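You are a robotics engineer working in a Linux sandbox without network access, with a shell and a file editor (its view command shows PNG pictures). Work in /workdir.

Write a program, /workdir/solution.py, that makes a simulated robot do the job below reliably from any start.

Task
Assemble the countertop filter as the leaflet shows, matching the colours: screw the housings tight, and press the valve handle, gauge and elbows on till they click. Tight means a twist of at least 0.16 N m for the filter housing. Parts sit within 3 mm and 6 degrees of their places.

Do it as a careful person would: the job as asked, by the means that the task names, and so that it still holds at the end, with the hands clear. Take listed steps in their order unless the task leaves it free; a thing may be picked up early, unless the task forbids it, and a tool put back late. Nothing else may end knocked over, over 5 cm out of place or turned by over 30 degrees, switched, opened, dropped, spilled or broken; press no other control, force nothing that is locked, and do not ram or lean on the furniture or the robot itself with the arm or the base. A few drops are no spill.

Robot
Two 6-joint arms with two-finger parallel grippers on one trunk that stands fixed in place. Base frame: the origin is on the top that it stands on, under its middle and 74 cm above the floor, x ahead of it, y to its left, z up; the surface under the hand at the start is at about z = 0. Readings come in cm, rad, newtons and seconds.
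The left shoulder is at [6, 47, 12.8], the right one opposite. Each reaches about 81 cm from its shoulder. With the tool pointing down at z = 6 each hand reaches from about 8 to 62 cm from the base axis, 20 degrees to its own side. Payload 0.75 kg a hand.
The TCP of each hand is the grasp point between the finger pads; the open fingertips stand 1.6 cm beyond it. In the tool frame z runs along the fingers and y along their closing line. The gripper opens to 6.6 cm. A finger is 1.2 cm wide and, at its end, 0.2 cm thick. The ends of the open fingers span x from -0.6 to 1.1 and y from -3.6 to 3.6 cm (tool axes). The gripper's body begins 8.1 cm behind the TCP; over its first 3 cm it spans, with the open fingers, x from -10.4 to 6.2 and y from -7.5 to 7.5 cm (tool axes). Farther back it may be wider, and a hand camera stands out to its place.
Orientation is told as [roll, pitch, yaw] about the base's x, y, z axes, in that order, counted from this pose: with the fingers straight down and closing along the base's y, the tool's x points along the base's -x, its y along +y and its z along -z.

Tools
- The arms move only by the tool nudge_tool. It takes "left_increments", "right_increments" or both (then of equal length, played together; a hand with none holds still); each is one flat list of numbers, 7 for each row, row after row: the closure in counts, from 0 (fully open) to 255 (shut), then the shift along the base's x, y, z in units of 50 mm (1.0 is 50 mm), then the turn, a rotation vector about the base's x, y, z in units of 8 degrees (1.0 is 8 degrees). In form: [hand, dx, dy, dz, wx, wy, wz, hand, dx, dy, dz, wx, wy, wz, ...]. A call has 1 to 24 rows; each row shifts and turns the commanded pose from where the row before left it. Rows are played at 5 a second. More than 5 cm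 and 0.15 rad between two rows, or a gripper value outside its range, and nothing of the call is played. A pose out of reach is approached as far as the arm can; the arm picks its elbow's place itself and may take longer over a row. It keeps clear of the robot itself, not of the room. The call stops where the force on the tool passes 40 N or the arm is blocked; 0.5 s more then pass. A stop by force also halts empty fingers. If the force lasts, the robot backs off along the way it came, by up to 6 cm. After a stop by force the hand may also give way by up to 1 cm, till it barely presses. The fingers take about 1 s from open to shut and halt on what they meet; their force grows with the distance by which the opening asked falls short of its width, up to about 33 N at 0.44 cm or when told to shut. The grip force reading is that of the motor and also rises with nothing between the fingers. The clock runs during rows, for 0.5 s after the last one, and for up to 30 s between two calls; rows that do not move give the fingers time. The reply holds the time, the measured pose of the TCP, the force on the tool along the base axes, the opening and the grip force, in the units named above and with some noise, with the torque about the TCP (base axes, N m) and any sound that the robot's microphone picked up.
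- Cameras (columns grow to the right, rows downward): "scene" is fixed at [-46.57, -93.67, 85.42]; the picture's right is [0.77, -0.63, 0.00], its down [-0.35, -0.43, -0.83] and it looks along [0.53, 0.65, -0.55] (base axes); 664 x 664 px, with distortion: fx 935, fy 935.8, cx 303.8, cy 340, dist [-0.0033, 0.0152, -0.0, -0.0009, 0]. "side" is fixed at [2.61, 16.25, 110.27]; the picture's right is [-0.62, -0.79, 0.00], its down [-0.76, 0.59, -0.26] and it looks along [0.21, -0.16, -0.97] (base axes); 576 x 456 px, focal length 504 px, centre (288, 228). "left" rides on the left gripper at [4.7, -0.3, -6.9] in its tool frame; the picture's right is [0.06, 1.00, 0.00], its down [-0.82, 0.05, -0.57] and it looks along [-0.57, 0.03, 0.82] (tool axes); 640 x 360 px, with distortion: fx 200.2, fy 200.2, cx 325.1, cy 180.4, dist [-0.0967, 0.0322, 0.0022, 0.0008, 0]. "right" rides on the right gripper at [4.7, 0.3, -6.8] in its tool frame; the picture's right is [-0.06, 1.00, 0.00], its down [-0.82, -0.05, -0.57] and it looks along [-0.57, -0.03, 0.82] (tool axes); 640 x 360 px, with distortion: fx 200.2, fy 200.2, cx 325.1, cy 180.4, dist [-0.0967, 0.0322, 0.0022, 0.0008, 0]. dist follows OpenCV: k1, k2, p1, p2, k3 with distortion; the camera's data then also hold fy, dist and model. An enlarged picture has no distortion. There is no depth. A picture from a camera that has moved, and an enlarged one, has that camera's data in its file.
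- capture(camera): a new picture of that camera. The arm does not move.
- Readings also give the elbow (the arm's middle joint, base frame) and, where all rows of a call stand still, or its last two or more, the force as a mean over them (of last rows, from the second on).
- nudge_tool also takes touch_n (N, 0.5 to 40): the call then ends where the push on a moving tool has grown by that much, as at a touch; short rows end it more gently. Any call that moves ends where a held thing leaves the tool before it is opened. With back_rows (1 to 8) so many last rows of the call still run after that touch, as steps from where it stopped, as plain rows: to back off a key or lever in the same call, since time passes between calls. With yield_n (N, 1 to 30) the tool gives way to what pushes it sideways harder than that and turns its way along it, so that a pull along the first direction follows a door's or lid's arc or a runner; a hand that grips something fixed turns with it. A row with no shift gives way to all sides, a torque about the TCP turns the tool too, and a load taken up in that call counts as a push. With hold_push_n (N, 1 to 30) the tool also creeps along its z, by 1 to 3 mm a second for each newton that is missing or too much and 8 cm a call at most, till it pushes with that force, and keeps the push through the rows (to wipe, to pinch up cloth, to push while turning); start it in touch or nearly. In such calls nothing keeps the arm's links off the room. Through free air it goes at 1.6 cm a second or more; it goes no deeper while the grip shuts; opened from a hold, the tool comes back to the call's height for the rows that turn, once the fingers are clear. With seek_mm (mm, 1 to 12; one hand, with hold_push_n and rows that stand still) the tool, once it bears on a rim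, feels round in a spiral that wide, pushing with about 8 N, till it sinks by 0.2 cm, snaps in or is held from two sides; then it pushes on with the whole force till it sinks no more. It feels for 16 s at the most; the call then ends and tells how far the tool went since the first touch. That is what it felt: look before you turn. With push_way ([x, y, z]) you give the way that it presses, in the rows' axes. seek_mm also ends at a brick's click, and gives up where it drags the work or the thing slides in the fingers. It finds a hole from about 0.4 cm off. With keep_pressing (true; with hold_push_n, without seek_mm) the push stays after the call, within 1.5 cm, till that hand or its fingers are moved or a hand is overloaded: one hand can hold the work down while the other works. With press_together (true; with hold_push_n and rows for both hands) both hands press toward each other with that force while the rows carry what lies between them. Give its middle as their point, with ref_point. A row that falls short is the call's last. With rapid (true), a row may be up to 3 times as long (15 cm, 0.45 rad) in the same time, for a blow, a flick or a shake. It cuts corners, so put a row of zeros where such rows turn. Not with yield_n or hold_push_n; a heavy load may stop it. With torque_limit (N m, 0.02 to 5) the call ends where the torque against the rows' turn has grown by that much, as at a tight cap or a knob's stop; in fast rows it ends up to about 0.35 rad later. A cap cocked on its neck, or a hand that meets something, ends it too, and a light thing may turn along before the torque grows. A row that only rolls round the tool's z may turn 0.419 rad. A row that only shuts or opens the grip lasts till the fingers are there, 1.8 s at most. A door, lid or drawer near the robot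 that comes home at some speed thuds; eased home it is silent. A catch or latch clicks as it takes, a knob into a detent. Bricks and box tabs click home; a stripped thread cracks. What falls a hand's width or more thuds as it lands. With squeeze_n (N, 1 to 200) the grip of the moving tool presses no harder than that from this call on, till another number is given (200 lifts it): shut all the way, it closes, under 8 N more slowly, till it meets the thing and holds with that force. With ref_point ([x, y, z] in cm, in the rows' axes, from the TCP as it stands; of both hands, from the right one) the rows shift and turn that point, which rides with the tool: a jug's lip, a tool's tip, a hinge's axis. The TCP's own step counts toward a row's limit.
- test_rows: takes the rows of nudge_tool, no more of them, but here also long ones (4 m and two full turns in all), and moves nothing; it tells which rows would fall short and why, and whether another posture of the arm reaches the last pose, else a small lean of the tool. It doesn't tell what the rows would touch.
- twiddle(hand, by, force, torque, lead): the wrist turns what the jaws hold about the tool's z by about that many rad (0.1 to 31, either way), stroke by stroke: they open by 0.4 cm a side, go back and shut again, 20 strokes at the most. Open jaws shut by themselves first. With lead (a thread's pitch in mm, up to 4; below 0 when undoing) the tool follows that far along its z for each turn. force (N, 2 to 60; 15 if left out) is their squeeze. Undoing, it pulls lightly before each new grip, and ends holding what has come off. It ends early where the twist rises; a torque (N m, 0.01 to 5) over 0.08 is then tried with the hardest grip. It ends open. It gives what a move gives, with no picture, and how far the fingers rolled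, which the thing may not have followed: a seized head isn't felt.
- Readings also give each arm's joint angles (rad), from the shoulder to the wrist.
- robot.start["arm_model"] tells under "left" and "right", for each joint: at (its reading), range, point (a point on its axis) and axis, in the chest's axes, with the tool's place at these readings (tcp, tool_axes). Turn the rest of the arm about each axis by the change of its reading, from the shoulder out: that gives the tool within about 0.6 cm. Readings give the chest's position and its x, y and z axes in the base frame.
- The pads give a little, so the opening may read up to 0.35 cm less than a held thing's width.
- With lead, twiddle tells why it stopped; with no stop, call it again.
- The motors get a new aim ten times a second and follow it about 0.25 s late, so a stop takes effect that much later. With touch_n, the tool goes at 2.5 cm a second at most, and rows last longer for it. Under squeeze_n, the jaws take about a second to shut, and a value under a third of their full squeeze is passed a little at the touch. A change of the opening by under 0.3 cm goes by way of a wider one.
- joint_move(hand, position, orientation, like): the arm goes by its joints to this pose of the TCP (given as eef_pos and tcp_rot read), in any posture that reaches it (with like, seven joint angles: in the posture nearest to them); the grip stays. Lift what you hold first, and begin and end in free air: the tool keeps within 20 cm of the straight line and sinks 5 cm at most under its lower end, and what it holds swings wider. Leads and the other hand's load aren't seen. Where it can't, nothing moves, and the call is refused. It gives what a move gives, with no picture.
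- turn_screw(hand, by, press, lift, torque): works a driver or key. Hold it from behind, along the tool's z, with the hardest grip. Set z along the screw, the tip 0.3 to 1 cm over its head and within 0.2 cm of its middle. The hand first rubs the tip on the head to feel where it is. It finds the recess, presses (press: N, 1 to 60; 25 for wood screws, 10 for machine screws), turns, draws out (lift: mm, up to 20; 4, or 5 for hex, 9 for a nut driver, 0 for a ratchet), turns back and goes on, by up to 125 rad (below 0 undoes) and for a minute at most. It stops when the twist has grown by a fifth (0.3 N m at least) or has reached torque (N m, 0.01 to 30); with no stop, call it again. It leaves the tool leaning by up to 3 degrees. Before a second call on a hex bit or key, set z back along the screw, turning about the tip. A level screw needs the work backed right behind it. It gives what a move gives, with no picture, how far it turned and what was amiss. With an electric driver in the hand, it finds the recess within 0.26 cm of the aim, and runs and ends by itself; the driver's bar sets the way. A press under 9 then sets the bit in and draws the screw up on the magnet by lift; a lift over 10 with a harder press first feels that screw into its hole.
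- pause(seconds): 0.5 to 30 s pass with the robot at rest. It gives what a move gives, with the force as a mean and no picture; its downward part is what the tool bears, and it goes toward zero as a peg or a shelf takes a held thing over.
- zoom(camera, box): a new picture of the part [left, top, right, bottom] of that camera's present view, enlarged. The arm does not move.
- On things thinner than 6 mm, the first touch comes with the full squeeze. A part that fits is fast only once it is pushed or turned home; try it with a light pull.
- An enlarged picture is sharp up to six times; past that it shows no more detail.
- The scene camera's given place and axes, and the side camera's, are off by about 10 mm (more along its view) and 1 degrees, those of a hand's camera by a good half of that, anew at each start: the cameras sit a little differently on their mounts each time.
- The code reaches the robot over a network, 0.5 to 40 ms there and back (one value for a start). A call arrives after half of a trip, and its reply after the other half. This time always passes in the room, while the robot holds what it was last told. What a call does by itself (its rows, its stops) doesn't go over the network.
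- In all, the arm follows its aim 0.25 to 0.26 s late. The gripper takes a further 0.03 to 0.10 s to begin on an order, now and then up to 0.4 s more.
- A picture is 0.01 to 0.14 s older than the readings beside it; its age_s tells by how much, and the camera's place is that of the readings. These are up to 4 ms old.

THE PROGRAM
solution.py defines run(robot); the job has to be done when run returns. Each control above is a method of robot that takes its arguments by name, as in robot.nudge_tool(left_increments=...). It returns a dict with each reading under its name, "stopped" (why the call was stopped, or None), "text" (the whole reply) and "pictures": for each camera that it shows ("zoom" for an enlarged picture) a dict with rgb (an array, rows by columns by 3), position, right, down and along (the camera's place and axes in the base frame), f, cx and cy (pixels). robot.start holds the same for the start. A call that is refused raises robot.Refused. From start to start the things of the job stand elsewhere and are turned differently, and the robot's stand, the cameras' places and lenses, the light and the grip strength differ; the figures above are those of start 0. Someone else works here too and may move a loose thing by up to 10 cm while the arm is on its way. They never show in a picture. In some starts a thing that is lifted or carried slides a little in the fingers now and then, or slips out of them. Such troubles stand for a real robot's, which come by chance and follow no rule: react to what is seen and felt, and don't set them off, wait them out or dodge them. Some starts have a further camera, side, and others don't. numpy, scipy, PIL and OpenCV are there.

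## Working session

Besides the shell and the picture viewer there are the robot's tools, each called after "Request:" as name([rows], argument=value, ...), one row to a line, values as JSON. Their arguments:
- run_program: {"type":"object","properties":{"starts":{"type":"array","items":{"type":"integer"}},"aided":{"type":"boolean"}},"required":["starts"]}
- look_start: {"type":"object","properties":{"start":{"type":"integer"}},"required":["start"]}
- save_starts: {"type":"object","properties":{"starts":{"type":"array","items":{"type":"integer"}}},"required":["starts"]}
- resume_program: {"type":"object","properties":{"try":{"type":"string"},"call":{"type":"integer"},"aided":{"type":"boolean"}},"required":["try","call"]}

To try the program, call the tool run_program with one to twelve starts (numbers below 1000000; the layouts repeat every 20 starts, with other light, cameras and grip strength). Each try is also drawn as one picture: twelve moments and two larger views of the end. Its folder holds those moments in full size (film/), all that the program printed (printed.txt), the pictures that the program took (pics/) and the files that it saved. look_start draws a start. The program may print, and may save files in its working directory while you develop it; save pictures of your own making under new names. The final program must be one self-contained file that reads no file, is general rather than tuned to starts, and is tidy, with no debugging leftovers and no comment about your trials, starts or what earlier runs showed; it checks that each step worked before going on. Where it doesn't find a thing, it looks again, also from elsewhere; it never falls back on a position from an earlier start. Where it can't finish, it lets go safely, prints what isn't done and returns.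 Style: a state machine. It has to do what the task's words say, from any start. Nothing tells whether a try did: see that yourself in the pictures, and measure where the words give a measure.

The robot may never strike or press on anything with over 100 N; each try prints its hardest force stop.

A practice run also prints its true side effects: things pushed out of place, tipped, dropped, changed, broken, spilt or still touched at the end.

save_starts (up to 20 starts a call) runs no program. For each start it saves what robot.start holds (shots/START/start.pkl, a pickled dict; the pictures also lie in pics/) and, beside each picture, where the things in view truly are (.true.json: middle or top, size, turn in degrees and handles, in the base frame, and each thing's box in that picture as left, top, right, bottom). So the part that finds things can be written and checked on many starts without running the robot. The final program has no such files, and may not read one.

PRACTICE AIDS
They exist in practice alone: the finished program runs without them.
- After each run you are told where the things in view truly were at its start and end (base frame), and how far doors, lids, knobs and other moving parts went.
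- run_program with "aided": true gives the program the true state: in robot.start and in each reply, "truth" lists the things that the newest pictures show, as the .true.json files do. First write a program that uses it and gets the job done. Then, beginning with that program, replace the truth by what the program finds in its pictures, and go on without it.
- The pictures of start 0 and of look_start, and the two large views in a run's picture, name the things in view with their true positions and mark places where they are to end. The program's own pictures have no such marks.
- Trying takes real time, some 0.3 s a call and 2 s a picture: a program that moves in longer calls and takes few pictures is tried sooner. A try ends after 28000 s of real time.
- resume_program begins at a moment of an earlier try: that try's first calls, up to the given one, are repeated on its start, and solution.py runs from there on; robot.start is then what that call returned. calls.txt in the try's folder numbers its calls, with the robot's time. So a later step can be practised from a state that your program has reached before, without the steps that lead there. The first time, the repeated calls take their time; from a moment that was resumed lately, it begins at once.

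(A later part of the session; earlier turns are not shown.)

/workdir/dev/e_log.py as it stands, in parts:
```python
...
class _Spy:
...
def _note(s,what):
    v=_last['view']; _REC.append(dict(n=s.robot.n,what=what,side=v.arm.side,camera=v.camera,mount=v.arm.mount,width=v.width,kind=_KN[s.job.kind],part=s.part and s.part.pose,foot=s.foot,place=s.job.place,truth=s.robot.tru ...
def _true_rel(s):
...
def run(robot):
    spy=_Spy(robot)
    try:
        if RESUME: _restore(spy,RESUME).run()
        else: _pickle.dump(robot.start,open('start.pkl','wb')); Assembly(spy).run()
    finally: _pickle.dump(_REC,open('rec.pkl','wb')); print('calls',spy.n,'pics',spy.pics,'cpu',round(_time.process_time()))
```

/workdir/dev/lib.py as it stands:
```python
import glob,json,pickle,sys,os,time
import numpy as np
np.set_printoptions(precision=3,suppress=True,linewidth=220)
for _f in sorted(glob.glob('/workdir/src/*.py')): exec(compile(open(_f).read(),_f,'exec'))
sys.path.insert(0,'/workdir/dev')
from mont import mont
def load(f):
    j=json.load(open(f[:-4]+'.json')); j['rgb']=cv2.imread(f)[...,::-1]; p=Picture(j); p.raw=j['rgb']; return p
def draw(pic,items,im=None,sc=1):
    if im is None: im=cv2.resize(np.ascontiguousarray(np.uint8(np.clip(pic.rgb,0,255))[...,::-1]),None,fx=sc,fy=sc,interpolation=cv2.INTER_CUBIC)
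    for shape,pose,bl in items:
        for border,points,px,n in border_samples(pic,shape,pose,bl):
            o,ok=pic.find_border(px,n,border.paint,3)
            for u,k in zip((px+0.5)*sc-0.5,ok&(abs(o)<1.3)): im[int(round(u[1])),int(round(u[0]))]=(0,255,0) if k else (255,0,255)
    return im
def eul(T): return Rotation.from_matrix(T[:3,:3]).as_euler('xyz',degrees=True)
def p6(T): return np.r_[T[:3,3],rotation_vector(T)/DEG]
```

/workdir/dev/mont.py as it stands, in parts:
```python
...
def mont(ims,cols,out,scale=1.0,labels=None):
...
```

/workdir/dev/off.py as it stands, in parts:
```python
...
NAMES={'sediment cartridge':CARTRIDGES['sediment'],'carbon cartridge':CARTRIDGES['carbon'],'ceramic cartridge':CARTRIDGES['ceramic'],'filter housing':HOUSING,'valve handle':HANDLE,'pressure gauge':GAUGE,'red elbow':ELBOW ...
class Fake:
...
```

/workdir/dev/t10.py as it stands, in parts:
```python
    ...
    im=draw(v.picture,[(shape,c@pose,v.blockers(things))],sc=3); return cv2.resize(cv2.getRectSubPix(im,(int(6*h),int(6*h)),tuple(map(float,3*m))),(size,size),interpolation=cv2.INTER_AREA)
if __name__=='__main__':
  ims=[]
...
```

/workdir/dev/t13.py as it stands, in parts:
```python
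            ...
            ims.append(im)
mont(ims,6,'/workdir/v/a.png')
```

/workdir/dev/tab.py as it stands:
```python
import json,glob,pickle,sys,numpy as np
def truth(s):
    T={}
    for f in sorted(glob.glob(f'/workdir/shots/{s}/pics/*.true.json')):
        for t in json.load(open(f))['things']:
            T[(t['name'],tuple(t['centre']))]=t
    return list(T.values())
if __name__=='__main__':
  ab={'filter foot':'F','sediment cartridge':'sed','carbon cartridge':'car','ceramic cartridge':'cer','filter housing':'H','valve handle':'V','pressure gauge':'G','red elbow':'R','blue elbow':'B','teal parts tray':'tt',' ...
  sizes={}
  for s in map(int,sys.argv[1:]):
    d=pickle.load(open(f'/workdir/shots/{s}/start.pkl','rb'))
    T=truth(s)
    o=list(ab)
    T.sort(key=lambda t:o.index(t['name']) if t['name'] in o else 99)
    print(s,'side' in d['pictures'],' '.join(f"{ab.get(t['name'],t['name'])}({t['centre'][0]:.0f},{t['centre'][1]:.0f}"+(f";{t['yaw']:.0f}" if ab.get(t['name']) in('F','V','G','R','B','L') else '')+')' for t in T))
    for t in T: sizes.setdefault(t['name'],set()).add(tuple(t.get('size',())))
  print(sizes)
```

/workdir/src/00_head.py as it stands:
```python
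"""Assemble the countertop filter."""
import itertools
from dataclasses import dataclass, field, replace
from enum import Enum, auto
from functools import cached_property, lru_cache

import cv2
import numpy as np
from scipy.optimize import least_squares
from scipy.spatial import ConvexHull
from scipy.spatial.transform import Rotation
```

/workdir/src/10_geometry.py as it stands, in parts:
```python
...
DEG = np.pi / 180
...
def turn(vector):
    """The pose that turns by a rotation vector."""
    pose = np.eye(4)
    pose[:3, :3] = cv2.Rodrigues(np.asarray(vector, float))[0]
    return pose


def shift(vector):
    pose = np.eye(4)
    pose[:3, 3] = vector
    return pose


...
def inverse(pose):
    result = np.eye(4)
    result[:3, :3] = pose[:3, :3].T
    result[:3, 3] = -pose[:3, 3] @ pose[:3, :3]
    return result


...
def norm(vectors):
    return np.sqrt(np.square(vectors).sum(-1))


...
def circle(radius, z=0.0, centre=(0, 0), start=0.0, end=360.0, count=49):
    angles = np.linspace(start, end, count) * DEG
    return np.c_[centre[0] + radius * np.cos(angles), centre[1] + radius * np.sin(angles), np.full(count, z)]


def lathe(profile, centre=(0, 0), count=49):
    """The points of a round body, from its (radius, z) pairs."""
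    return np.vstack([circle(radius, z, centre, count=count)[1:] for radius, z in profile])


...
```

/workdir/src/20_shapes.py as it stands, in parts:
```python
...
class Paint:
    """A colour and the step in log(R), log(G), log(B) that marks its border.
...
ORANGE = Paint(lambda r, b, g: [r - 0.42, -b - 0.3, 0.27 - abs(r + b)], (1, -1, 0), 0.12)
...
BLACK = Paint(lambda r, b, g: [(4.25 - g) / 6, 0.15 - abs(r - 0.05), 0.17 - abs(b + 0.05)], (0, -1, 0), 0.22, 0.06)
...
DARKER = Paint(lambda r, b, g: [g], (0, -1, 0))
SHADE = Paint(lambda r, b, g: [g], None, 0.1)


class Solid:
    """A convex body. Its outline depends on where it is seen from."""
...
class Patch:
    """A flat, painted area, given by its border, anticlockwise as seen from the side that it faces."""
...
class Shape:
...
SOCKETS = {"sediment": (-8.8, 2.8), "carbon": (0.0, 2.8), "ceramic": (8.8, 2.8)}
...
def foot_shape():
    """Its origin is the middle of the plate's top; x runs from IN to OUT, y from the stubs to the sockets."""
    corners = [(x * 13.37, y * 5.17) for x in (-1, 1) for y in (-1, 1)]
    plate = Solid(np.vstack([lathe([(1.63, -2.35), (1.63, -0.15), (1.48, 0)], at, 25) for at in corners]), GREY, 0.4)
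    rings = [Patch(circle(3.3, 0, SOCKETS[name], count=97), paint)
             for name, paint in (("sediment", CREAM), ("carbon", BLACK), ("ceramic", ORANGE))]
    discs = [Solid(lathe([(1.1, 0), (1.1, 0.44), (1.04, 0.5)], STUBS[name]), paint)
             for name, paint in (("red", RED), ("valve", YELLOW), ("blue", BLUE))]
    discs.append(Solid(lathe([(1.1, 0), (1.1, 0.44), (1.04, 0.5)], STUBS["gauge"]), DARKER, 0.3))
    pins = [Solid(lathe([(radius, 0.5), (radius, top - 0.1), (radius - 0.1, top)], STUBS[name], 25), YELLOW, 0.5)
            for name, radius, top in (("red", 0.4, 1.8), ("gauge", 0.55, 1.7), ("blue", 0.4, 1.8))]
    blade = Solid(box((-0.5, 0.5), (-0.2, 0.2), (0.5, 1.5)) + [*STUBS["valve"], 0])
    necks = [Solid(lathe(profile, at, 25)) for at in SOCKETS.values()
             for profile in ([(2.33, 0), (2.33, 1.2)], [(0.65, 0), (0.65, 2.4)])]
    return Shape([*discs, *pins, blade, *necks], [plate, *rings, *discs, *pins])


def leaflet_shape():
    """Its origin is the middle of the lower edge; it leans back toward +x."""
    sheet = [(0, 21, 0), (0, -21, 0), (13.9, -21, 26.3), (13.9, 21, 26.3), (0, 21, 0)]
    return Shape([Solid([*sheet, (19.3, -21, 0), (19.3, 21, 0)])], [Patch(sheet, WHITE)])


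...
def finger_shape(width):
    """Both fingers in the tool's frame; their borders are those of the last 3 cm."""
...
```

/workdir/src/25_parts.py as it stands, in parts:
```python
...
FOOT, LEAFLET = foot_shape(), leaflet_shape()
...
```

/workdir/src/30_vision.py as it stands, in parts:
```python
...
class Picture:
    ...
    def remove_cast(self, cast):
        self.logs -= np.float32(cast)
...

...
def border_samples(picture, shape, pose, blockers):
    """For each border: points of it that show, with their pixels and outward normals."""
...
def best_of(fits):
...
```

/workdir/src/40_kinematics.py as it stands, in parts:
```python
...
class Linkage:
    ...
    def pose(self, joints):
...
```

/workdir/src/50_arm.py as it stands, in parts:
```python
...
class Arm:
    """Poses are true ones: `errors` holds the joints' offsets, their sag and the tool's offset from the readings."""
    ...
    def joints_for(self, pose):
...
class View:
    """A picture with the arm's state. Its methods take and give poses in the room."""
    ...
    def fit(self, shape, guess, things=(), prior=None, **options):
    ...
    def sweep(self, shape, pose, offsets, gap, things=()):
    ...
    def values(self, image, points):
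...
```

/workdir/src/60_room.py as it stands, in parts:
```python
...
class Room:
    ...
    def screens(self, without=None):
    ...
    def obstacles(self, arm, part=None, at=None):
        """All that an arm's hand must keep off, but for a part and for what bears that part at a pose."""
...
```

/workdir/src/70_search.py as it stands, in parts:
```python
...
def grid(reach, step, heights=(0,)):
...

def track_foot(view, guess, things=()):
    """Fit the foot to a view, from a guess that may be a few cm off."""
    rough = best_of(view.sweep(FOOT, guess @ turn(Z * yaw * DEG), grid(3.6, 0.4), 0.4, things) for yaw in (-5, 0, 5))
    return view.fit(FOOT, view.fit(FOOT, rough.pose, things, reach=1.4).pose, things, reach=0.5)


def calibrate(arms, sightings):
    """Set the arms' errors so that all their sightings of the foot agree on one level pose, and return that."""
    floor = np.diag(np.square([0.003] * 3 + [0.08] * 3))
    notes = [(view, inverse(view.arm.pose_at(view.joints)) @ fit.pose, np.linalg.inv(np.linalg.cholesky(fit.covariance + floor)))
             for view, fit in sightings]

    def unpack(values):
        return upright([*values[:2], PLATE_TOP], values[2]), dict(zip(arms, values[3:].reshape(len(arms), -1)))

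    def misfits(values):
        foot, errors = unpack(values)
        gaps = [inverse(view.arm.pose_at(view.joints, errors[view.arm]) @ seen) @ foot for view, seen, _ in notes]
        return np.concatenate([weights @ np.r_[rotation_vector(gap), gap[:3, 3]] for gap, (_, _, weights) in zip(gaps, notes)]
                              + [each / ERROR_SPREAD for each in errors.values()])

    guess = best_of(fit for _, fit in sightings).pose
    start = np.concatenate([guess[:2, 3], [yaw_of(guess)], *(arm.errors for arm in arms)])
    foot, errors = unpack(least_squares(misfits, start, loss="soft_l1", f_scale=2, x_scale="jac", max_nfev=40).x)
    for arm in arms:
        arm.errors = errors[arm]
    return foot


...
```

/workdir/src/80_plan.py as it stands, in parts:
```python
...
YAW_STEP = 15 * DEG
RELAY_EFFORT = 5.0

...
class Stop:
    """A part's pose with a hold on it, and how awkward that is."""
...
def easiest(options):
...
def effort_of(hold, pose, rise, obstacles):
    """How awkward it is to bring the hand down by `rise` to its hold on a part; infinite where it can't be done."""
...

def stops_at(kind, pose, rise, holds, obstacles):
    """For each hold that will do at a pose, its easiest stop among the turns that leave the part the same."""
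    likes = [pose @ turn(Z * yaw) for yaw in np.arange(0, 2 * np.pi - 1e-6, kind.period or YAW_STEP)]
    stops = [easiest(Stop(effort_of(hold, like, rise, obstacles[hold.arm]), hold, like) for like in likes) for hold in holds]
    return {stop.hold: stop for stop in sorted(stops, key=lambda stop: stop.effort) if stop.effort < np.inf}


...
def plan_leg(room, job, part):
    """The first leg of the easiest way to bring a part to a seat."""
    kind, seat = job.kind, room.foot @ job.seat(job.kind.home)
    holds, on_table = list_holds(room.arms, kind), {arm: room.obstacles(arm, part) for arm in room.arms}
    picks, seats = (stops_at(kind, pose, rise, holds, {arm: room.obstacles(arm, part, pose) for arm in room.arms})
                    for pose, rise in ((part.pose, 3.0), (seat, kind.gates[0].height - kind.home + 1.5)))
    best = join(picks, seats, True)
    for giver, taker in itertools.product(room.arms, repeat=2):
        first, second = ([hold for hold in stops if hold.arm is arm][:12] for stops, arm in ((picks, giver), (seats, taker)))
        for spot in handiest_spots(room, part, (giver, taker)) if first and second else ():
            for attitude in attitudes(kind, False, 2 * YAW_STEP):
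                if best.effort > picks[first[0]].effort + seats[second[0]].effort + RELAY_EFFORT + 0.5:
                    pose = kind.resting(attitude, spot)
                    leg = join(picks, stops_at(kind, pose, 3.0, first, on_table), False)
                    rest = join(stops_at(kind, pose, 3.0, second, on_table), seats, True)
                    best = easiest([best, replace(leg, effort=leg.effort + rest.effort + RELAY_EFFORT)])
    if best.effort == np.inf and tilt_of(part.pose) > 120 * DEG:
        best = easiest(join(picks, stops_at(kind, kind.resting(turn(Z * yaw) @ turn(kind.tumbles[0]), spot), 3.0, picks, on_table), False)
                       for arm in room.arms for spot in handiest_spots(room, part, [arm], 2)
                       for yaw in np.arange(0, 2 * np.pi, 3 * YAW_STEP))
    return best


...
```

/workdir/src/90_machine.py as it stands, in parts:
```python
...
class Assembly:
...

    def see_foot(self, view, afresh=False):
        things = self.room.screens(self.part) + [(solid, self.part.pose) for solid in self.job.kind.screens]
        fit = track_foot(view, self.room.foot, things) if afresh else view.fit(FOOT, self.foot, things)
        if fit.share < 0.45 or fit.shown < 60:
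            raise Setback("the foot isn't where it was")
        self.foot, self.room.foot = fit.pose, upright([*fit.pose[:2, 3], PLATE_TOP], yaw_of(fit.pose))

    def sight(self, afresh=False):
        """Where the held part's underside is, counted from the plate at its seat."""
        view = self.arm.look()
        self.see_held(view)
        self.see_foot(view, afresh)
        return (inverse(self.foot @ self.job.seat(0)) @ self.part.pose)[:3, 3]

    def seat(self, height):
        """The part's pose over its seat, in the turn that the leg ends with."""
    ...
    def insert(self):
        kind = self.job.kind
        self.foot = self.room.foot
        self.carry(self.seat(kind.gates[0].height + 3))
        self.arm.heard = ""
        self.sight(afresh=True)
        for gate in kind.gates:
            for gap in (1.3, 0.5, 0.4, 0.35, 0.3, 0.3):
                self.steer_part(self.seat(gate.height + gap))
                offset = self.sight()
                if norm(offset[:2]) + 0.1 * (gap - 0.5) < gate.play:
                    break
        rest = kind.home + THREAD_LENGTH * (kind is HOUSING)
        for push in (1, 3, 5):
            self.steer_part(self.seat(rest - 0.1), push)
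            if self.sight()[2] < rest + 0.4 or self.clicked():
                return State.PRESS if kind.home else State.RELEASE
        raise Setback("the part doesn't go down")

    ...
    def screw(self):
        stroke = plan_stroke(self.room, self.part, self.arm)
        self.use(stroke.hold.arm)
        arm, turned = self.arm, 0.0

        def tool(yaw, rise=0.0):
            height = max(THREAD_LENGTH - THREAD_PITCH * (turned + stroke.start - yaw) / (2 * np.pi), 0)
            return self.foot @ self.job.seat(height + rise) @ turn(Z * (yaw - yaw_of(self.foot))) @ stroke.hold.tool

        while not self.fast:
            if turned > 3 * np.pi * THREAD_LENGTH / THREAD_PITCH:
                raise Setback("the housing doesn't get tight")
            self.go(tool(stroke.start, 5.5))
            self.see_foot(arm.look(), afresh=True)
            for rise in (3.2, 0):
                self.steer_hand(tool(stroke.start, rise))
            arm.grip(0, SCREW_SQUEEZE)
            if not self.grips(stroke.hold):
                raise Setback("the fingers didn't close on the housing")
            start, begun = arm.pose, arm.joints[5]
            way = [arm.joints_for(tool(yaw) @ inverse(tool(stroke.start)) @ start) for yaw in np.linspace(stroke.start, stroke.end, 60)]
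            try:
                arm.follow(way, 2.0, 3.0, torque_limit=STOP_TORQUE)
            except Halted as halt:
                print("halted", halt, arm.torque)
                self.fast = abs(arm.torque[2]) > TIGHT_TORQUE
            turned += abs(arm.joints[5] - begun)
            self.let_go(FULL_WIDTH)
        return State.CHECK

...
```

Request:
run_program(starts=[0], aided=true)

```text
start 0: the program ran to its end; ended at 82 s after 39 calls; force stops 0; side effects: wf sediment is still touched; picture: runs/019_start0/film.png
truly, at the start (base frame, cm): filter foot middle [29.8, -2.7, 2.7], turned 177.0 degrees; sediment cartridge middle [28.6, 18.0, 4.5], turned 111.0 degrees; carbon cartridge middle [41.2, 18.5, 4.5], turned -157.0 degrees; ceramic cartridge middle [45.6, 25.9, 4.5], turned 139.0 degrees; filter housing middle [36.7, -17.0, 4.7], turned -104.0 degrees; filter housing middle [27.9, -47.1, 5.1], turned 162.0 degrees; filter housing middle [20.4, -22.2, 4.7], turned 6.0 degrees; valve handle middle [19.1, -14.0, 0.8], turned 7.0 degrees; pressure gauge middle [21.7, 21.1, 1.4], turned 147.0 degrees; red elbow middle [45.5, 39.8, 1.6], turned -81.0 degrees; blue elbow middle [16.4, 9.8, 1.6], turned 104.0 degrees; teal parts tray middle [36.3, 23.0, 0.7], turned -90.0 degrees; filter leaflet middle [61.3, -7.7, 13.3], turned -90.0 degrees; beige parts tray middle [32.8, -41.7, 0.6], turned -93.0 degrees
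truly, at the end (base frame, cm): filter foot middle [29.8, -2.7, 2.7], turned 177.0 degrees; sediment cartridge middle [38.4, -5.8, 12.1], turned 95.0 degrees; carbon cartridge middle [41.2, 18.5, 4.5], turned -157.0 degrees; ceramic cartridge middle [45.6, 25.9, 4.5], turned 139.0 degrees; filter housing middle [36.7, -17.0, 4.7], turned -104.0 degrees; filter housing middle [27.9, -47.1, 5.1], turned 162.0 degrees; filter housing middle [20.4, -22.2, 4.7], turned 6.0 degrees; valve handle middle [19.1, -14.0, 0.8], turned 7.0 degrees; pressure gauge middle [21.7, 21.1, 1.4], turned 147.0 degrees; red elbow middle [45.5, 39.8, 1.6], turned -81.0 degrees; blue elbow middle [16.4, 9.8, 1.6], turned 104.0 degrees; filter leaflet middle [61.3, -7.7, 13.3], turned -90.0 degrees; beige parts tray middle [32.8, -41.7, 0.6], turned -93.0 degrees; teal parts tray middle [36.3, 23.0, 0.7], turned -90.0 degrees; blue checked towel middle [42.7, -69.3, 1.6], its own corners [[29.3, -68.2, 0.1], [33.7, -75.6, 0.5], [56.6, -68.1, 0.3], [46.5, -55.6, 0.1]], 30% lying open; green napkin middle [14.8, -68.6, 1.8], its own corners [[11.7, -67.0, 0.1], [10.7, -79.1, 1.0], [24.3, -68.1, 5.1], [21.8, -60.9, 0.1]], 30% lying open
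SURVEY sediment cartridge call 0 t 0 real 0
   foot [29.68 -2.76  3.  ] tilt[0. 0.] yaw 176.3 leaflet [51.62 -7.95] spots 732 [-0.8  0.1 -0.4  0.7 -0.4 -0. ] [-0.9 -0.  -0.4  1.4  1.9  0.7]
   sedi[29. 18.] carb[41. 18.] cera[46. 26.] filt[ 27. -47.] filt[ 20. -22.] filt[ 36. -17.] valv[ 19. -14.] pres[22. 21.] red [46. 40.] blue[16. 10.]
PLAN sediment cartridge call 27 t 37 real 55
   plan left w 3.5 lean 24 eff 3.0=1.5+1.5 from [28.6 18.   0.4] to SEAT[38.3 -6.1  3. ]
APPROACH sediment cartridge call 27 t 37 real 55
   30 part [28.85 17.7   0.61] tilt[-0.2  0.5] yaw -47.2 sh 0.90 miss [ 2.38 -0.02  5.73]
GRASP sediment cartridge call 30 t 72 real 70
   32 part [28.84 17.71  0.53] tilt[-0.2  0.2] yaw -47.4 sh 0.87 miss [ 1.47 -0.    3.02]
   34 part [28.88 17.69  0.45] tilt[-0. -0.] yaw -47.7 sh 0.81 miss [ 0.01 -0.1   0.11]
   37 held w 3.48 dev [-0.16 -0.01  0.03][-0.4  0.5  0.6] sh 0.75
INSERT sediment cartridge call 37 t 79 real 78
   39 sight [ 0.01 -0.07  5.21] tilt[-0.2  0.1] yaw 120.3 sh 0.90 foot 0.23/23 d 0.385 Fz -2 TRUE [ 0.05 -0.15  4.9 ] yaw -82.0
sediment cartridge, insert: the foot isn't where it was
RECOVER sediment cartridge call 39 t 82 real 81
FINISH sediment cartridge call 39 t 82 real 81
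Not done: sediment cartridge, carbon cartridge, ceramic cartridge, housing of the sediment cartridge, housing of the carbon cartridge, housing of the ceramic cartridge, valve handle, gauge, red elbow, blue elbow
calls 39 pics 17 cpu 31
```

```bash
cd /workdir; grep -v -e '^PLAN' -e '^GRASP' -e '^RELEASE' -e '^APPROACH' -e ^CHECK runs/019_start0/printed.txt | head -60 | cut -c1-150
```

```text
SURVEY sediment cartridge call 0 t 0 real 0
   foot [29.68 -2.76  3.  ] tilt[0. 0.] yaw 176.3 leaflet [51.62 -7.95] spots 732 [-0.8  0.1 -0.4  0.7 -0.4 -0. ] [-0.9 -0.  -0.4  1.4  1.9  0.7]
   sedi[29. 18.] carb[41. 18.] cera[46. 26.] filt[ 27. -47.] filt[ 20. -22.] filt[ 36. -17.] valv[ 19. -14.] pres[22. 21.] red [46. 40.] blue[16. 10.]
   plan left w 3.5 lean 24 eff 3.0=1.5+1.5 from [28.6 18.   0.4] to SEAT[38.3 -6.1  3. ]
   30 part [28.85 17.7   0.61] tilt[-0.2  0.5] yaw -47.2 sh 0.90 miss [ 2.38 -0.02  5.73]
   32 part [28.84 17.71  0.53] tilt[-0.2  0.2] yaw -47.4 sh 0.87 miss [ 1.47 -0.    3.02]
   34 part [28.88 17.69  0.45] tilt[-0. -0.] yaw -47.7 sh 0.81 miss [ 0.01 -0.1   0.11]
   37 held w 3.48 dev [-0.16 -0.01  0.03][-0.4  0.5  0.6] sh 0.75
INSERT sediment cartridge call 37 t 79 real 78
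   39 sight [ 0.01 -0.07  5.21] tilt[-0.2  0.1] yaw 120.3 sh 0.90 foot 0.23/23 d 0.385 Fz -2 TRUE [ 0.05 -0.15  4.9 ] yaw -82.0
sediment cartridge, insert: the foot isn't where it was
RECOVER sediment cartridge call 39 t 82 real 81
FINISH sediment cartridge call 39 t 82 real 81
Not done: sediment cartridge, carbon cartridge, ceramic cartridge, housing of the sediment cartridge, housing of the carbon cartridge, housing of the 
calls 39 pics 17 cpu 31
```

```bash
cd /workdir/dev; cat > ov.py <<'E'
from off import *
def recs(run): return pickle.load(open(f'/workdir/runs/{run}/rec.pkl','rb'))
def pic_of(run,r): return load(glob.glob(f"/workdir/runs/{run}/pics/{r['n']:03d}_{r['side']}.png")[0])
def overlay(run,r,sc=1):
    p=pic_of(run,r); c=inverse(r['camera']); k=NAMES[r['kind']]; bl=[(s,r['mount']) for s in finger_shape(r['width']).solids]+[(s,c@T) for kk,T in r['placed'] for s in NAMES[kk].screens]; items=[]
    if r['part'] is not None: items.append((k.shape,c@r['part'],bl)); bl=bl+[(s,c@r['part']) for s in k.screens]
    if r['what'] in('sight','check','foot'): items.append((FOOT,c@r['foot'],bl))
    im=draw(p,items,sc=sc); cv2.putText(im,f"{run} {r['n']} {r['what']}",(2,14),0,0.5,(0,255,255),1); return im
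if __name__=='__main__':
    ims=[]; run=None; zoom=False
    for a in sys.argv[1:]:
        if 'start' in a: run=a; R=recs(run)
        elif a=='z': zoom=True
        else:
            r=min(R,key=lambda r:abs(r['n']-int(a))); im=overlay(run,r,2 if zoom else 1); ims.append(np.ascontiguousarray(im[:480,330:970]) if zoom else im)
    mont(ims,min(len(ims),2 if len(ims)<5 else 3),'/workdir/v/a.png')
E
ls ../runs/019_start0/pics | tail -3; python3 ov.py 019_start0 39 017_start0 49
```

```text
046_left.png
048_left.json
048_left.pngTraceback (most recent call last):
  File "/workdir/dev/ov.py", line 15, in <module>
    r=min(R,key=lambda r:abs(r['n']-int(a))); im=overlay(run,r,2 if zoom else 1); ims.append(np.ascontiguousarray(im[:480,330:970]) if zoom else im)
                                                 ~~~~~~~^^^^^^^^^^^^^^^^^^^^^^^^
  File "/workdir/dev/ov.py", line 5, in overlay
    p=pic_of(run,r); c=inverse(r['camera']); k=NAMES[r['kind']]; bl=[(s,r['mount']) for s in finger_shape(r['width']).solids]+[(s,c@T) for kk,T in r['placed'] for s in NAMES[kk].screens]; items=[]
  File "/workdir/dev/ov.py", line 3, in pic_of
    def pic_of(run,r): return load(glob.glob(f"/workdir/runs/{run}/pics/{r['n']:03d}_{r['side']}.png")[0])
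                                   ~~~~~~~~~~~~~~~~~~~~~~~~~~~~~~~~~~~~~~~~~~~~~~~~~~~~~~~~~~~~~~~~~~~^^^
IndexError: list index out of range
```

View /workdir/v/a.png

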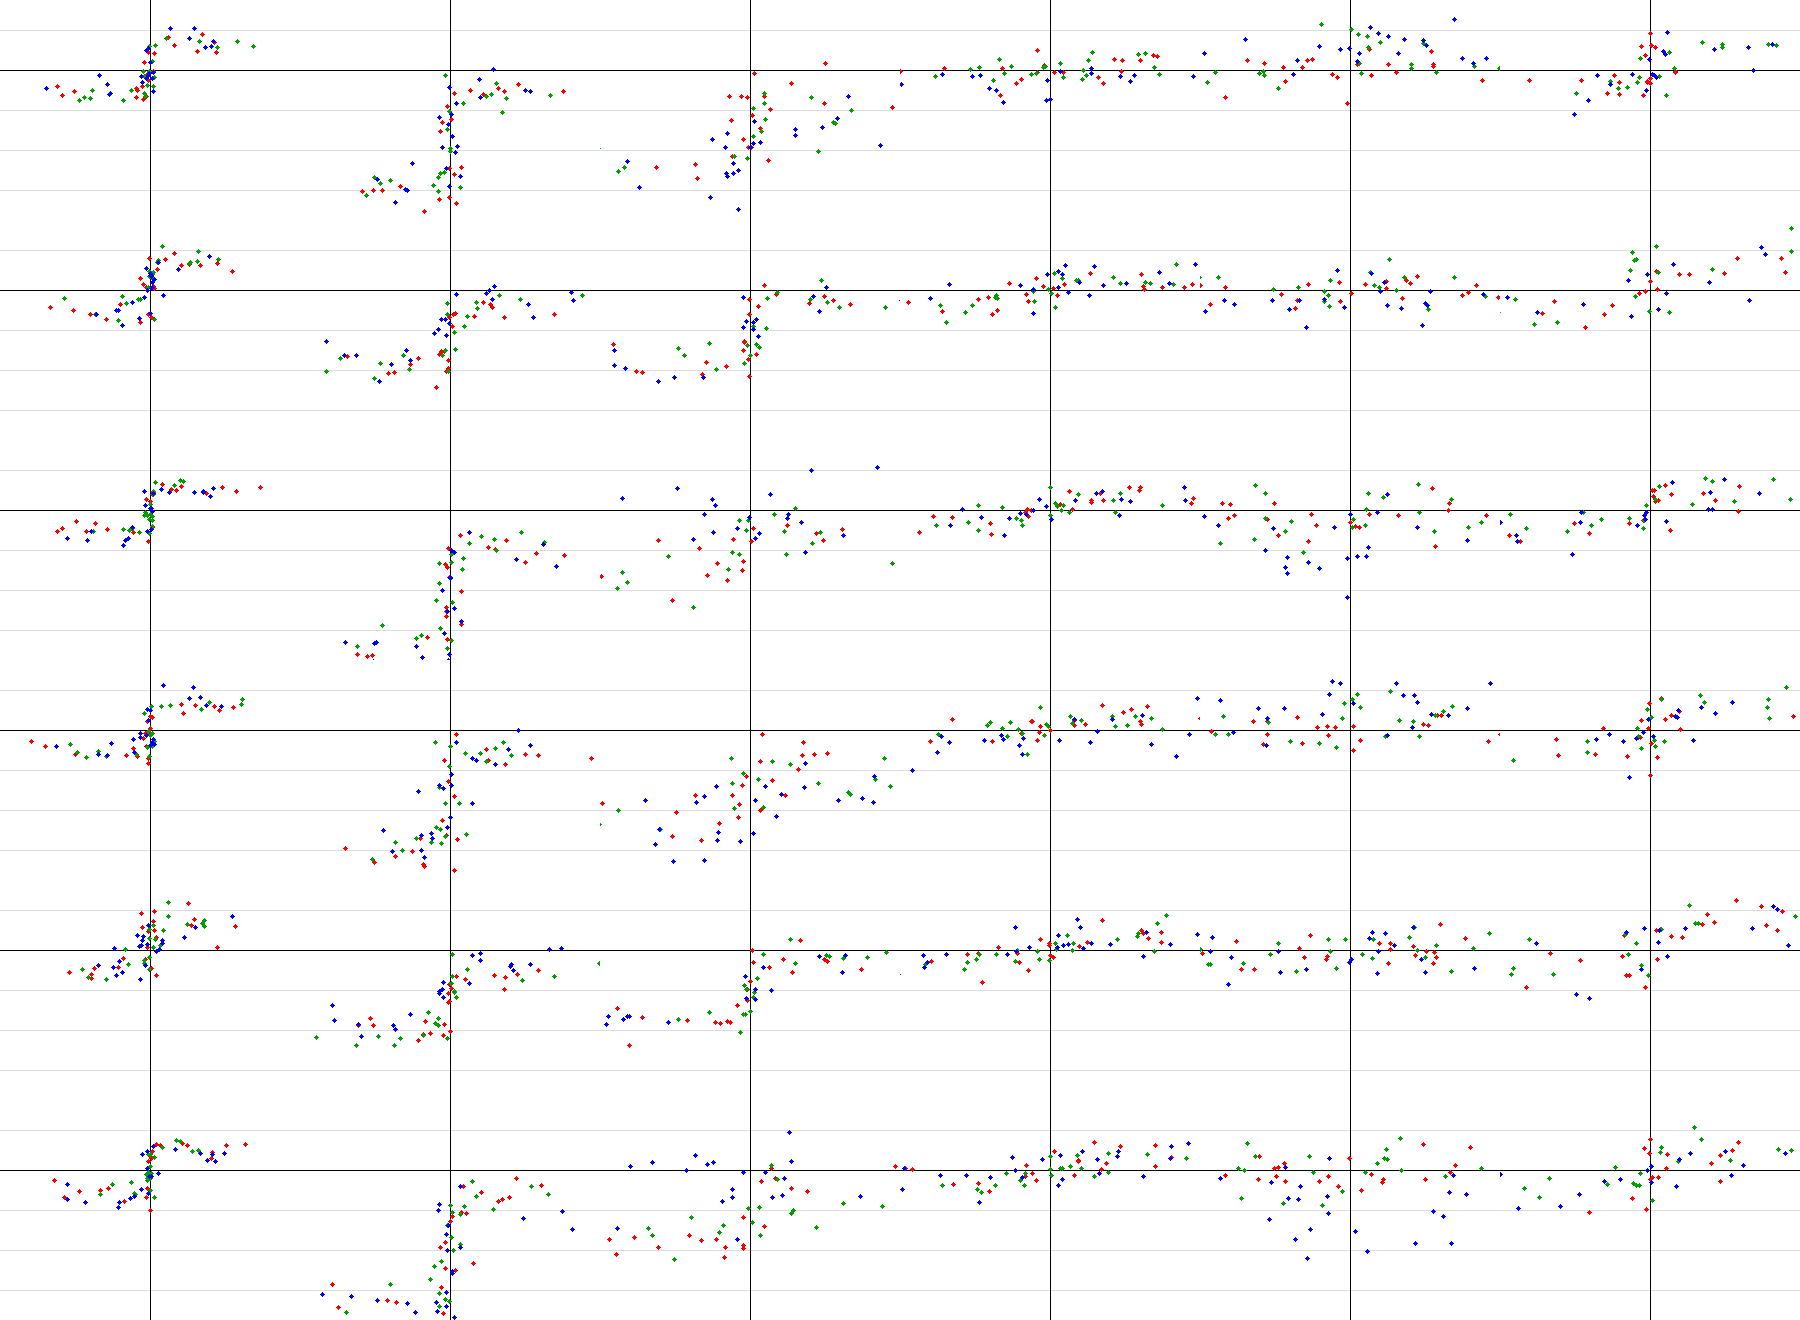

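```bash
cd /workdir/dev; head -9 ../runs/019_start0/calls.txt | tr '\n' ';'; tail -1 ../runs/019_start0/calls.txt; ls ../runs/019_start0/pics/*.png | sed 's/.*\///' | tr '\n' ' '; python3 - <<'E'
s=open('ov.py').read()
s=s.replace('''def pic_of(run,r): return load(glob.glob(f"/workdir/runs/{run}/pics/{r['n']:03d}_{r['side']}.png")[0])''','''@lru_cache(None)
def index(run,side):
    F=sorted(glob.glob(f"/workdir/runs/{run}/pics/*_{side}.json")); return F,np.array([json.load(open(f))['position'] for f in F])
@lru_cache(None)
def arm_of(run,side):
    rb=Fake(0); rb.start=pickle.load(open(f'/workdir/runs/{run}/start.pkl','rb')); return Arm(rb,side)
def pic_of(run,r):
    F,P=index(run,r['side']); a=arm_of(run,r['side']); p=(a.linkage.pose(r['joints'])@inverse(a.given_mount))[:3,3]
    pic=load(F[norm(P-p).argmin()][:-5]+'.png'); pic.remove_cast(r.get('cast',np.zeros(3))); return pic''')
open('ov.py','w').write(s)
s=open('e_log.py').read().replace("aim=v.arm.aim,","aim=v.arm.aim,cast=v.arm.cast,"); open('e_log.py','w').write(s)
E
python3 ov.py 019_start0 39 017_start0 49
```

```text
1 0.1 s capture;2 1.0 s joint_move;3 4.1 s nudge_tool;4 4.1 s capture;5 5.0 s joint_move;6 8.5 s nudge_tool;7 10.2 s nudge_tool;8 10.3 s capture;9 12.6 s nudge_tool;39 82.0 s capture
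000_left.png 000_right.png 000_scene.png 000_side.png 001_left.png 004_right.png 009_left.png 011_left.png 014_left.png 016_left.png 019_left.png 023_right.png 025_right.png 028_right.png 030_right.png 033_right.png 037_left.png 040_left.png 042_left.png 046_left.png 048_left.png 
```

View /workdir/v/a.png

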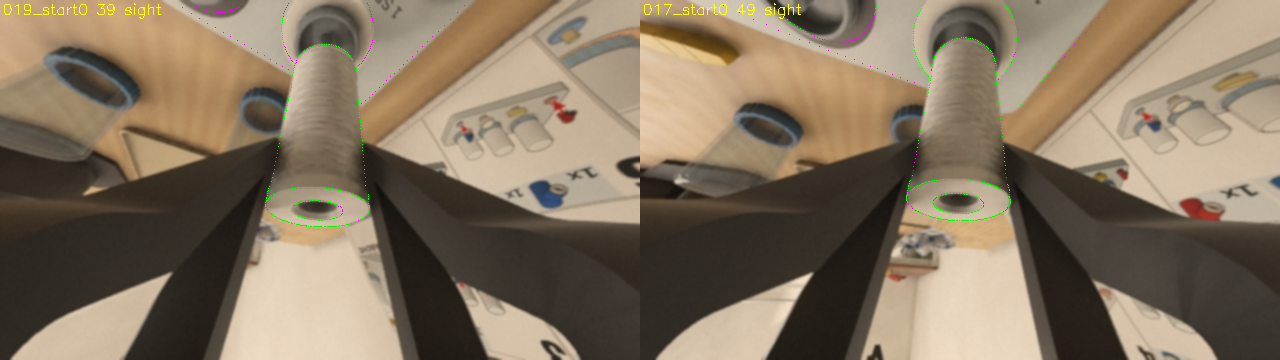

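```bash
cd /workdir/dev; cat > t15.py <<'E'
from ov import *
ims=[]
N=Shape([],[b for at in SOCKETS.values() for b in(Solid(lathe([(2.33,0),(2.33,1.2)],at),SHADE),Patch(circle(1.95,1.2,at)[::1],SHADE),Solid(lathe([(.65,0),(.65,2.4)],at),SHADE))])
for run,n,box_ in(('017_start0',49,(110,0,430,130)),('017_start0',70,(100,0,560,187)),('017_start0',105,(100,0,560,187)),('017_start0',56,(110,0,430,130))):
    r=min(recs(run),key=lambda r:abs(r['n']-n)); im=overlay(run,r,3); im=draw(pic_of(run,r),[(N,inverse(r['camera'])@r['foot'],[])],im,3)
    x0,y0,x1,y1=[3*v for v in box_]; ims.append(cv2.resize(im[y0:y1,x0:x1],(960,390),interpolation=cv2.INTER_AREA))
mont(ims,2,'/workdir/v/a.png')
r=min(recs('017_start0'),key=lambda r:abs(r['n']-49)); p=pic_of('017_start0',r); print(p.rgb[58:76,215].round().tolist())
E
python3 t15.py
```

```text
[[203.0, 190.0, 171.0], [204.0, 190.0, 171.0], [204.0, 191.0, 171.0], [205.0, 190.0, 171.0], [204.0, 189.0, 168.0], [202.0, 183.0, 161.0], [195.0, 172.0, 146.0], [188.0, 160.0, 128.0], [184.0, 151.0, 115.0], [183.0, 148.0, 109.0], [184.0, 148.0, 107.0], [185.0, 149.0, 108.0], [187.0, 150.0, 109.0], [188.0, 151.0, 109.0], [189.0, 152.0, 110.0], [190.0, 153.0, 111.0], [191.0, 153.0, 111.0], [192.0, 153.0, 111.0]]
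```

View /workdir/v/a.png

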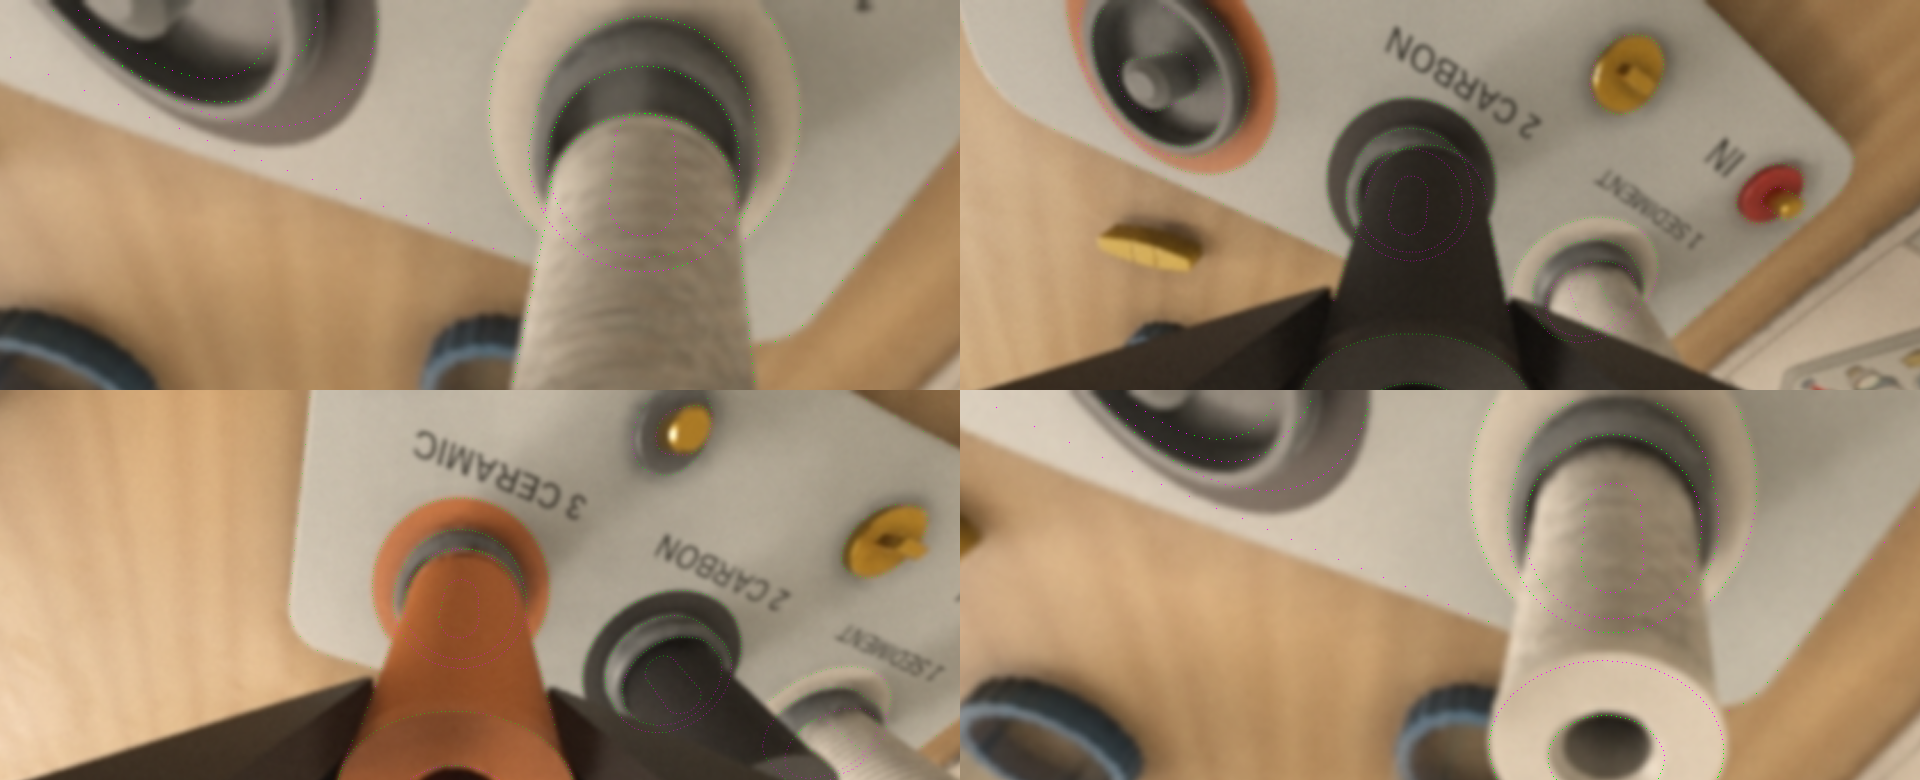

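```bash
cd /workdir && python3 - <<'E'
s=open('src/20_shapes.py').read()
s=s.replace('''SHADE = Paint(lambda r, b, g: [g], None, 0.1)
''','''SHADE = Paint(lambda r, b, g: [g], None, 0.1)
METAL = Paint(lambda r, b, g: [0.25 - r], None, 0.2)
''')
s=s.replace('("carbon", BLACK), ("ceramic", ORANGE))]','("carbon", DARKER), ("ceramic", ORANGE))]')
a=s.index('    necks = ['); b=s.index('def leaflet_shape')
s=s[:a]+'''    necks = [Solid(lathe([(2.33, 0), (2.33, 1.2)], at), METAL, 0.6) for at in SOCKETS.values()]
    mouths = [Patch(circle(1.95, 1.2, at), SHADE, 0.4) for at in SOCKETS.values()]
    spigots = [Solid(lathe([(0.65, 0), (0.65, 2.4)], at, 25)) for at in SOCKETS.values()]
    return Shape([*discs, *pins, blade, *necks, *spigots], [plate, *rings, *discs, *pins, *necks, *mouths])


'''+s[b:]
open('src/20_shapes.py','w').write(s)
s=open('src/70_search.py').read()
a=s.index('def track_foot('); b=s.index('def calibrate(')
s=s[:a]+'''def track_foot(view, guess, things=(), slack=(0.1, 0.1, 0.1, 2, 2, 2)):
    """Fit the foot to a view, from a guess that may be a few cm off."""
    fits = [view.fit(FOOT, guess, things, slack=slack)]
    if fits[0].share < 0.7:
        rough = best_of(view.sweep(FOOT, guess @ turn(Z * yaw * DEG), grid(3.6, 0.3), 0.3, things) for yaw in (0, -4, 4))
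        for start in (guess, rough.pose):
            fits.append(view.fit(FOOT, view.fit(FOOT, start, things, reach=1.4, slack=slack).pose, things, start, slack=slack))
    return best_of(fits)


'''+s[b:]
open('src/70_search.py','w').write(s)
s=open('src/80_plan.py').read()
s=s.replace('''def stops_at(kind, pose, rise, holds, obstacles):
    """For each hold that will do at a pose, its easiest stop among the turns that leave the part the same."""
    likes = [pose @ turn(Z * yaw) for yaw in np.arange(0, 2 * np.pi - 1e-6, kind.period or YAW_STEP)]
    stops = [easiest(Stop(effort_of(hold, like, rise, obstacles[hold.arm]), hold, like) for like in likes) for hold in holds]
''','''def blindness(room, part, hold, seat):
    """An effort for how little of the foot the hand's camera sees as the part nears its seat."""
    arm, pose = hold.arm, shift(Z * 2.5) @ seat
    view = View(arm, arm.lens, arm.joints_for(pose @ hold.tool), hold.pinch.width)
    blockers = view.blockers(room.screens(part) + [(solid, pose) for solid in part.kind.screens])
    samples = border_samples(arm.lens, FOOT, inverse(view.camera) @ room.foot, blockers)
    return (220 / (1 + sum(border.weight * len(points) for border, points, _, _ in samples))) ** 2


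def stops_at(kind, pose, rise, holds, obstacles, surcharge=None):
    """For each hold that will do at a pose, its easiest stop among the turns that leave the part the same."""
    def stop(hold, like):
        effort = effort_of(hold, like, rise, obstacles[hold.arm])
        return Stop(effort + surcharge(hold, like) if surcharge and effort < np.inf else effort, hold, like)

    likes = [pose @ turn(Z * yaw) for yaw in np.arange(0, 2 * np.pi - 1e-6, kind.period or YAW_STEP)]
    stops = [easiest(stop(hold, like) for like in likes) for hold in holds]
''').replace("return {stop.hold: stop for stop in sorted(stops, key=lambda stop: stop.effort) if stop.effort < np.inf}","return {each.hold: each for each in sorted(stops, key=lambda each: each.effort) if each.effort < np.inf}")
s=s.replace('''    picks, seats = (stops_at(kind, pose, rise, holds, {arm: room.obstacles(arm, part, pose) for arm in room.arms})
                    for pose, rise in ((part.pose, 3.0), (seat, kind.gates[0].height - kind.home + 1.5)))
''','''    picks = stops_at(kind, part.pose, 3.0, holds, {arm: room.obstacles(arm, part, part.pose) for arm in room.arms})
    seats = stops_at(kind, seat, kind.gates[0].height - kind.home + 1.5, holds,
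                     {arm: room.obstacles(arm, part, seat) for arm in room.arms}, partial(blindness, room, part))
''').replace("RELAY_EFFORT = 5.0","RELAY_EFFORT = 3.5")
open('src/80_plan.py','w').write(s)
s=open('src/00_head.py').read().replace("cached_property, lru_cache","cached_property, lru_cache, partial"); open('src/00_head.py','w').write(s)
s=open('src/90_machine.py').read()
s=s.replace("def see_foot(self, view, afresh=False):","def see_foot(self, view):").replace("track_foot(view, self.room.foot, things) if afresh else view.fit(FOOT, self.foot, things)","track_foot(view, self.foot, things, (0.012, 0.012, 0.03, 0.6, 0.6, 0.4))")
s=s.replace(", afresh=True)",")").replace("(afresh=True)","()").replace("def sight(self, afresh=False)","def sight(self)").replace("view, afresh)","view)")
open('src/90_machine.py','w').write(s)
E
dev/build.sh dev/e_log.py; cat > dev/pr.sh <<'E'
#!/bin/sh
grep -v -e '^PLAN' -e '^GRASP' -e '^RELEASE' -e '^APPROACH' -e ^CHECK /workdir/runs/$1/printed.txt | sed 's/  */ /g; s/\[ /[/g; s/ \]/]/g' | cut -c1-${2:-170}
E
chmod +x dev/pr.sh; sed -i 's/^def run(robot):\n    spy/XX/' dev/e_log.py; python3 - <<'E'
s=open('/workdir/dev/e_log.py').read()
s=s.replace('''    spy=_Spy(robot)
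    try:''','''    spy=_Spy(robot); out=_sys.stdout; _sys.stdout=open('log.txt','w',buffering=1)
    try:''').replace("print('calls',spy.n,'pics',spy.pics,'cpu',round(_time.process_time()))","_sys.stdout=out; print(*[l[:110] for l in open('log.txt').read().split('\\n') if l[:1].islower() and not l.startswith(('check','halted')) or l.startswith(('Not','The'))][-8:],sep='\\n')")
open('/workdir/dev/e_log.py','w').write(s)
E
sed -i 's/printed.txt/log.txt/' dev/pr.sh; dev/build.sh dev/e_log.py
```

```text
(no output)
```

Request:
run_program(starts=[0], aided=true)

```text
start 0: the program ran to its end; ended at 559 s after 259 calls; force stops 0; side effects: none; picture: runs/020_start0/film.png
truly, at the start (base frame, cm): filter foot middle [29.8, -2.7, 2.7], turned 177.0 degrees; sediment cartridge middle [28.6, 18.0, 4.5], turned 111.0 degrees; carbon cartridge middle [41.2, 18.5, 4.5], turned -157.0 degrees; ceramic cartridge middle [45.6, 25.9, 4.5], turned 139.0 degrees; filter housing middle [36.7, -17.0, 4.7], turned -104.0 degrees; filter housing middle [27.9, -47.1, 5.1], turned 162.0 degrees; filter housing middle [20.4, -22.2, 4.7], turned 6.0 degrees; valve handle middle [19.1, -14.0, 0.8], turned 7.0 degrees; pressure gauge middle [21.7, 21.1, 1.4], turned 147.0 degrees; red elbow middle [45.5, 39.8, 1.6], turned -81.0 degrees; blue elbow middle [16.4, 9.8, 1.6], turned 104.0 degrees; teal parts tray middle [36.3, 23.0, 0.7], turned -90.0 degrees; filter leaflet middle [61.3, -7.7, 13.3], turned -90.0 degrees; beige parts tray middle [32.8, -41.7, 0.6], turned -93.0 degrees
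truly, at the end (base frame, cm): filter foot middle [29.8, -2.8, 2.7], turned 176.0 degrees; sediment cartridge middle [38.4, -6.1, 7.1], turned 91.0 degrees; carbon cartridge middle [29.6, -5.6, 7.1], turned 164.0 degrees; ceramic cartridge middle [20.8, -5.1, 7.1], turned 83.0 degrees; filter housing middle [29.6, -5.6, 8.1], turned -11.0 degrees; filter housing middle [27.9, -47.1, 5.1], turned 162.0 degrees; filter housing middle [38.4, -6.2, 7.7], turned -3.0 degrees; valve handle middle [19.1, -14.0, 0.8], turned 7.0 degrees; pressure gauge middle [21.7, 21.1, 1.4], turned 147.0 degrees; red elbow middle [45.5, 39.8, 1.6], turned -81.0 degrees; blue elbow middle [16.4, 9.8, 1.6], turned 104.0 degrees; filter leaflet middle [61.3, -7.7, 13.3], turned -90.0 degrees; teal parts tray middle [36.3, 23.0, 0.7], turned -90.0 degrees; beige parts tray middle [32.8, -41.7, 0.6], turned -93.0 degrees
housing of the carbon cartridge, screw: the housing doesn't get tight
Not done: housing of the carbon cartridge, housing of the ceramic cartridge, valve handle, gauge, red elbow, b
```

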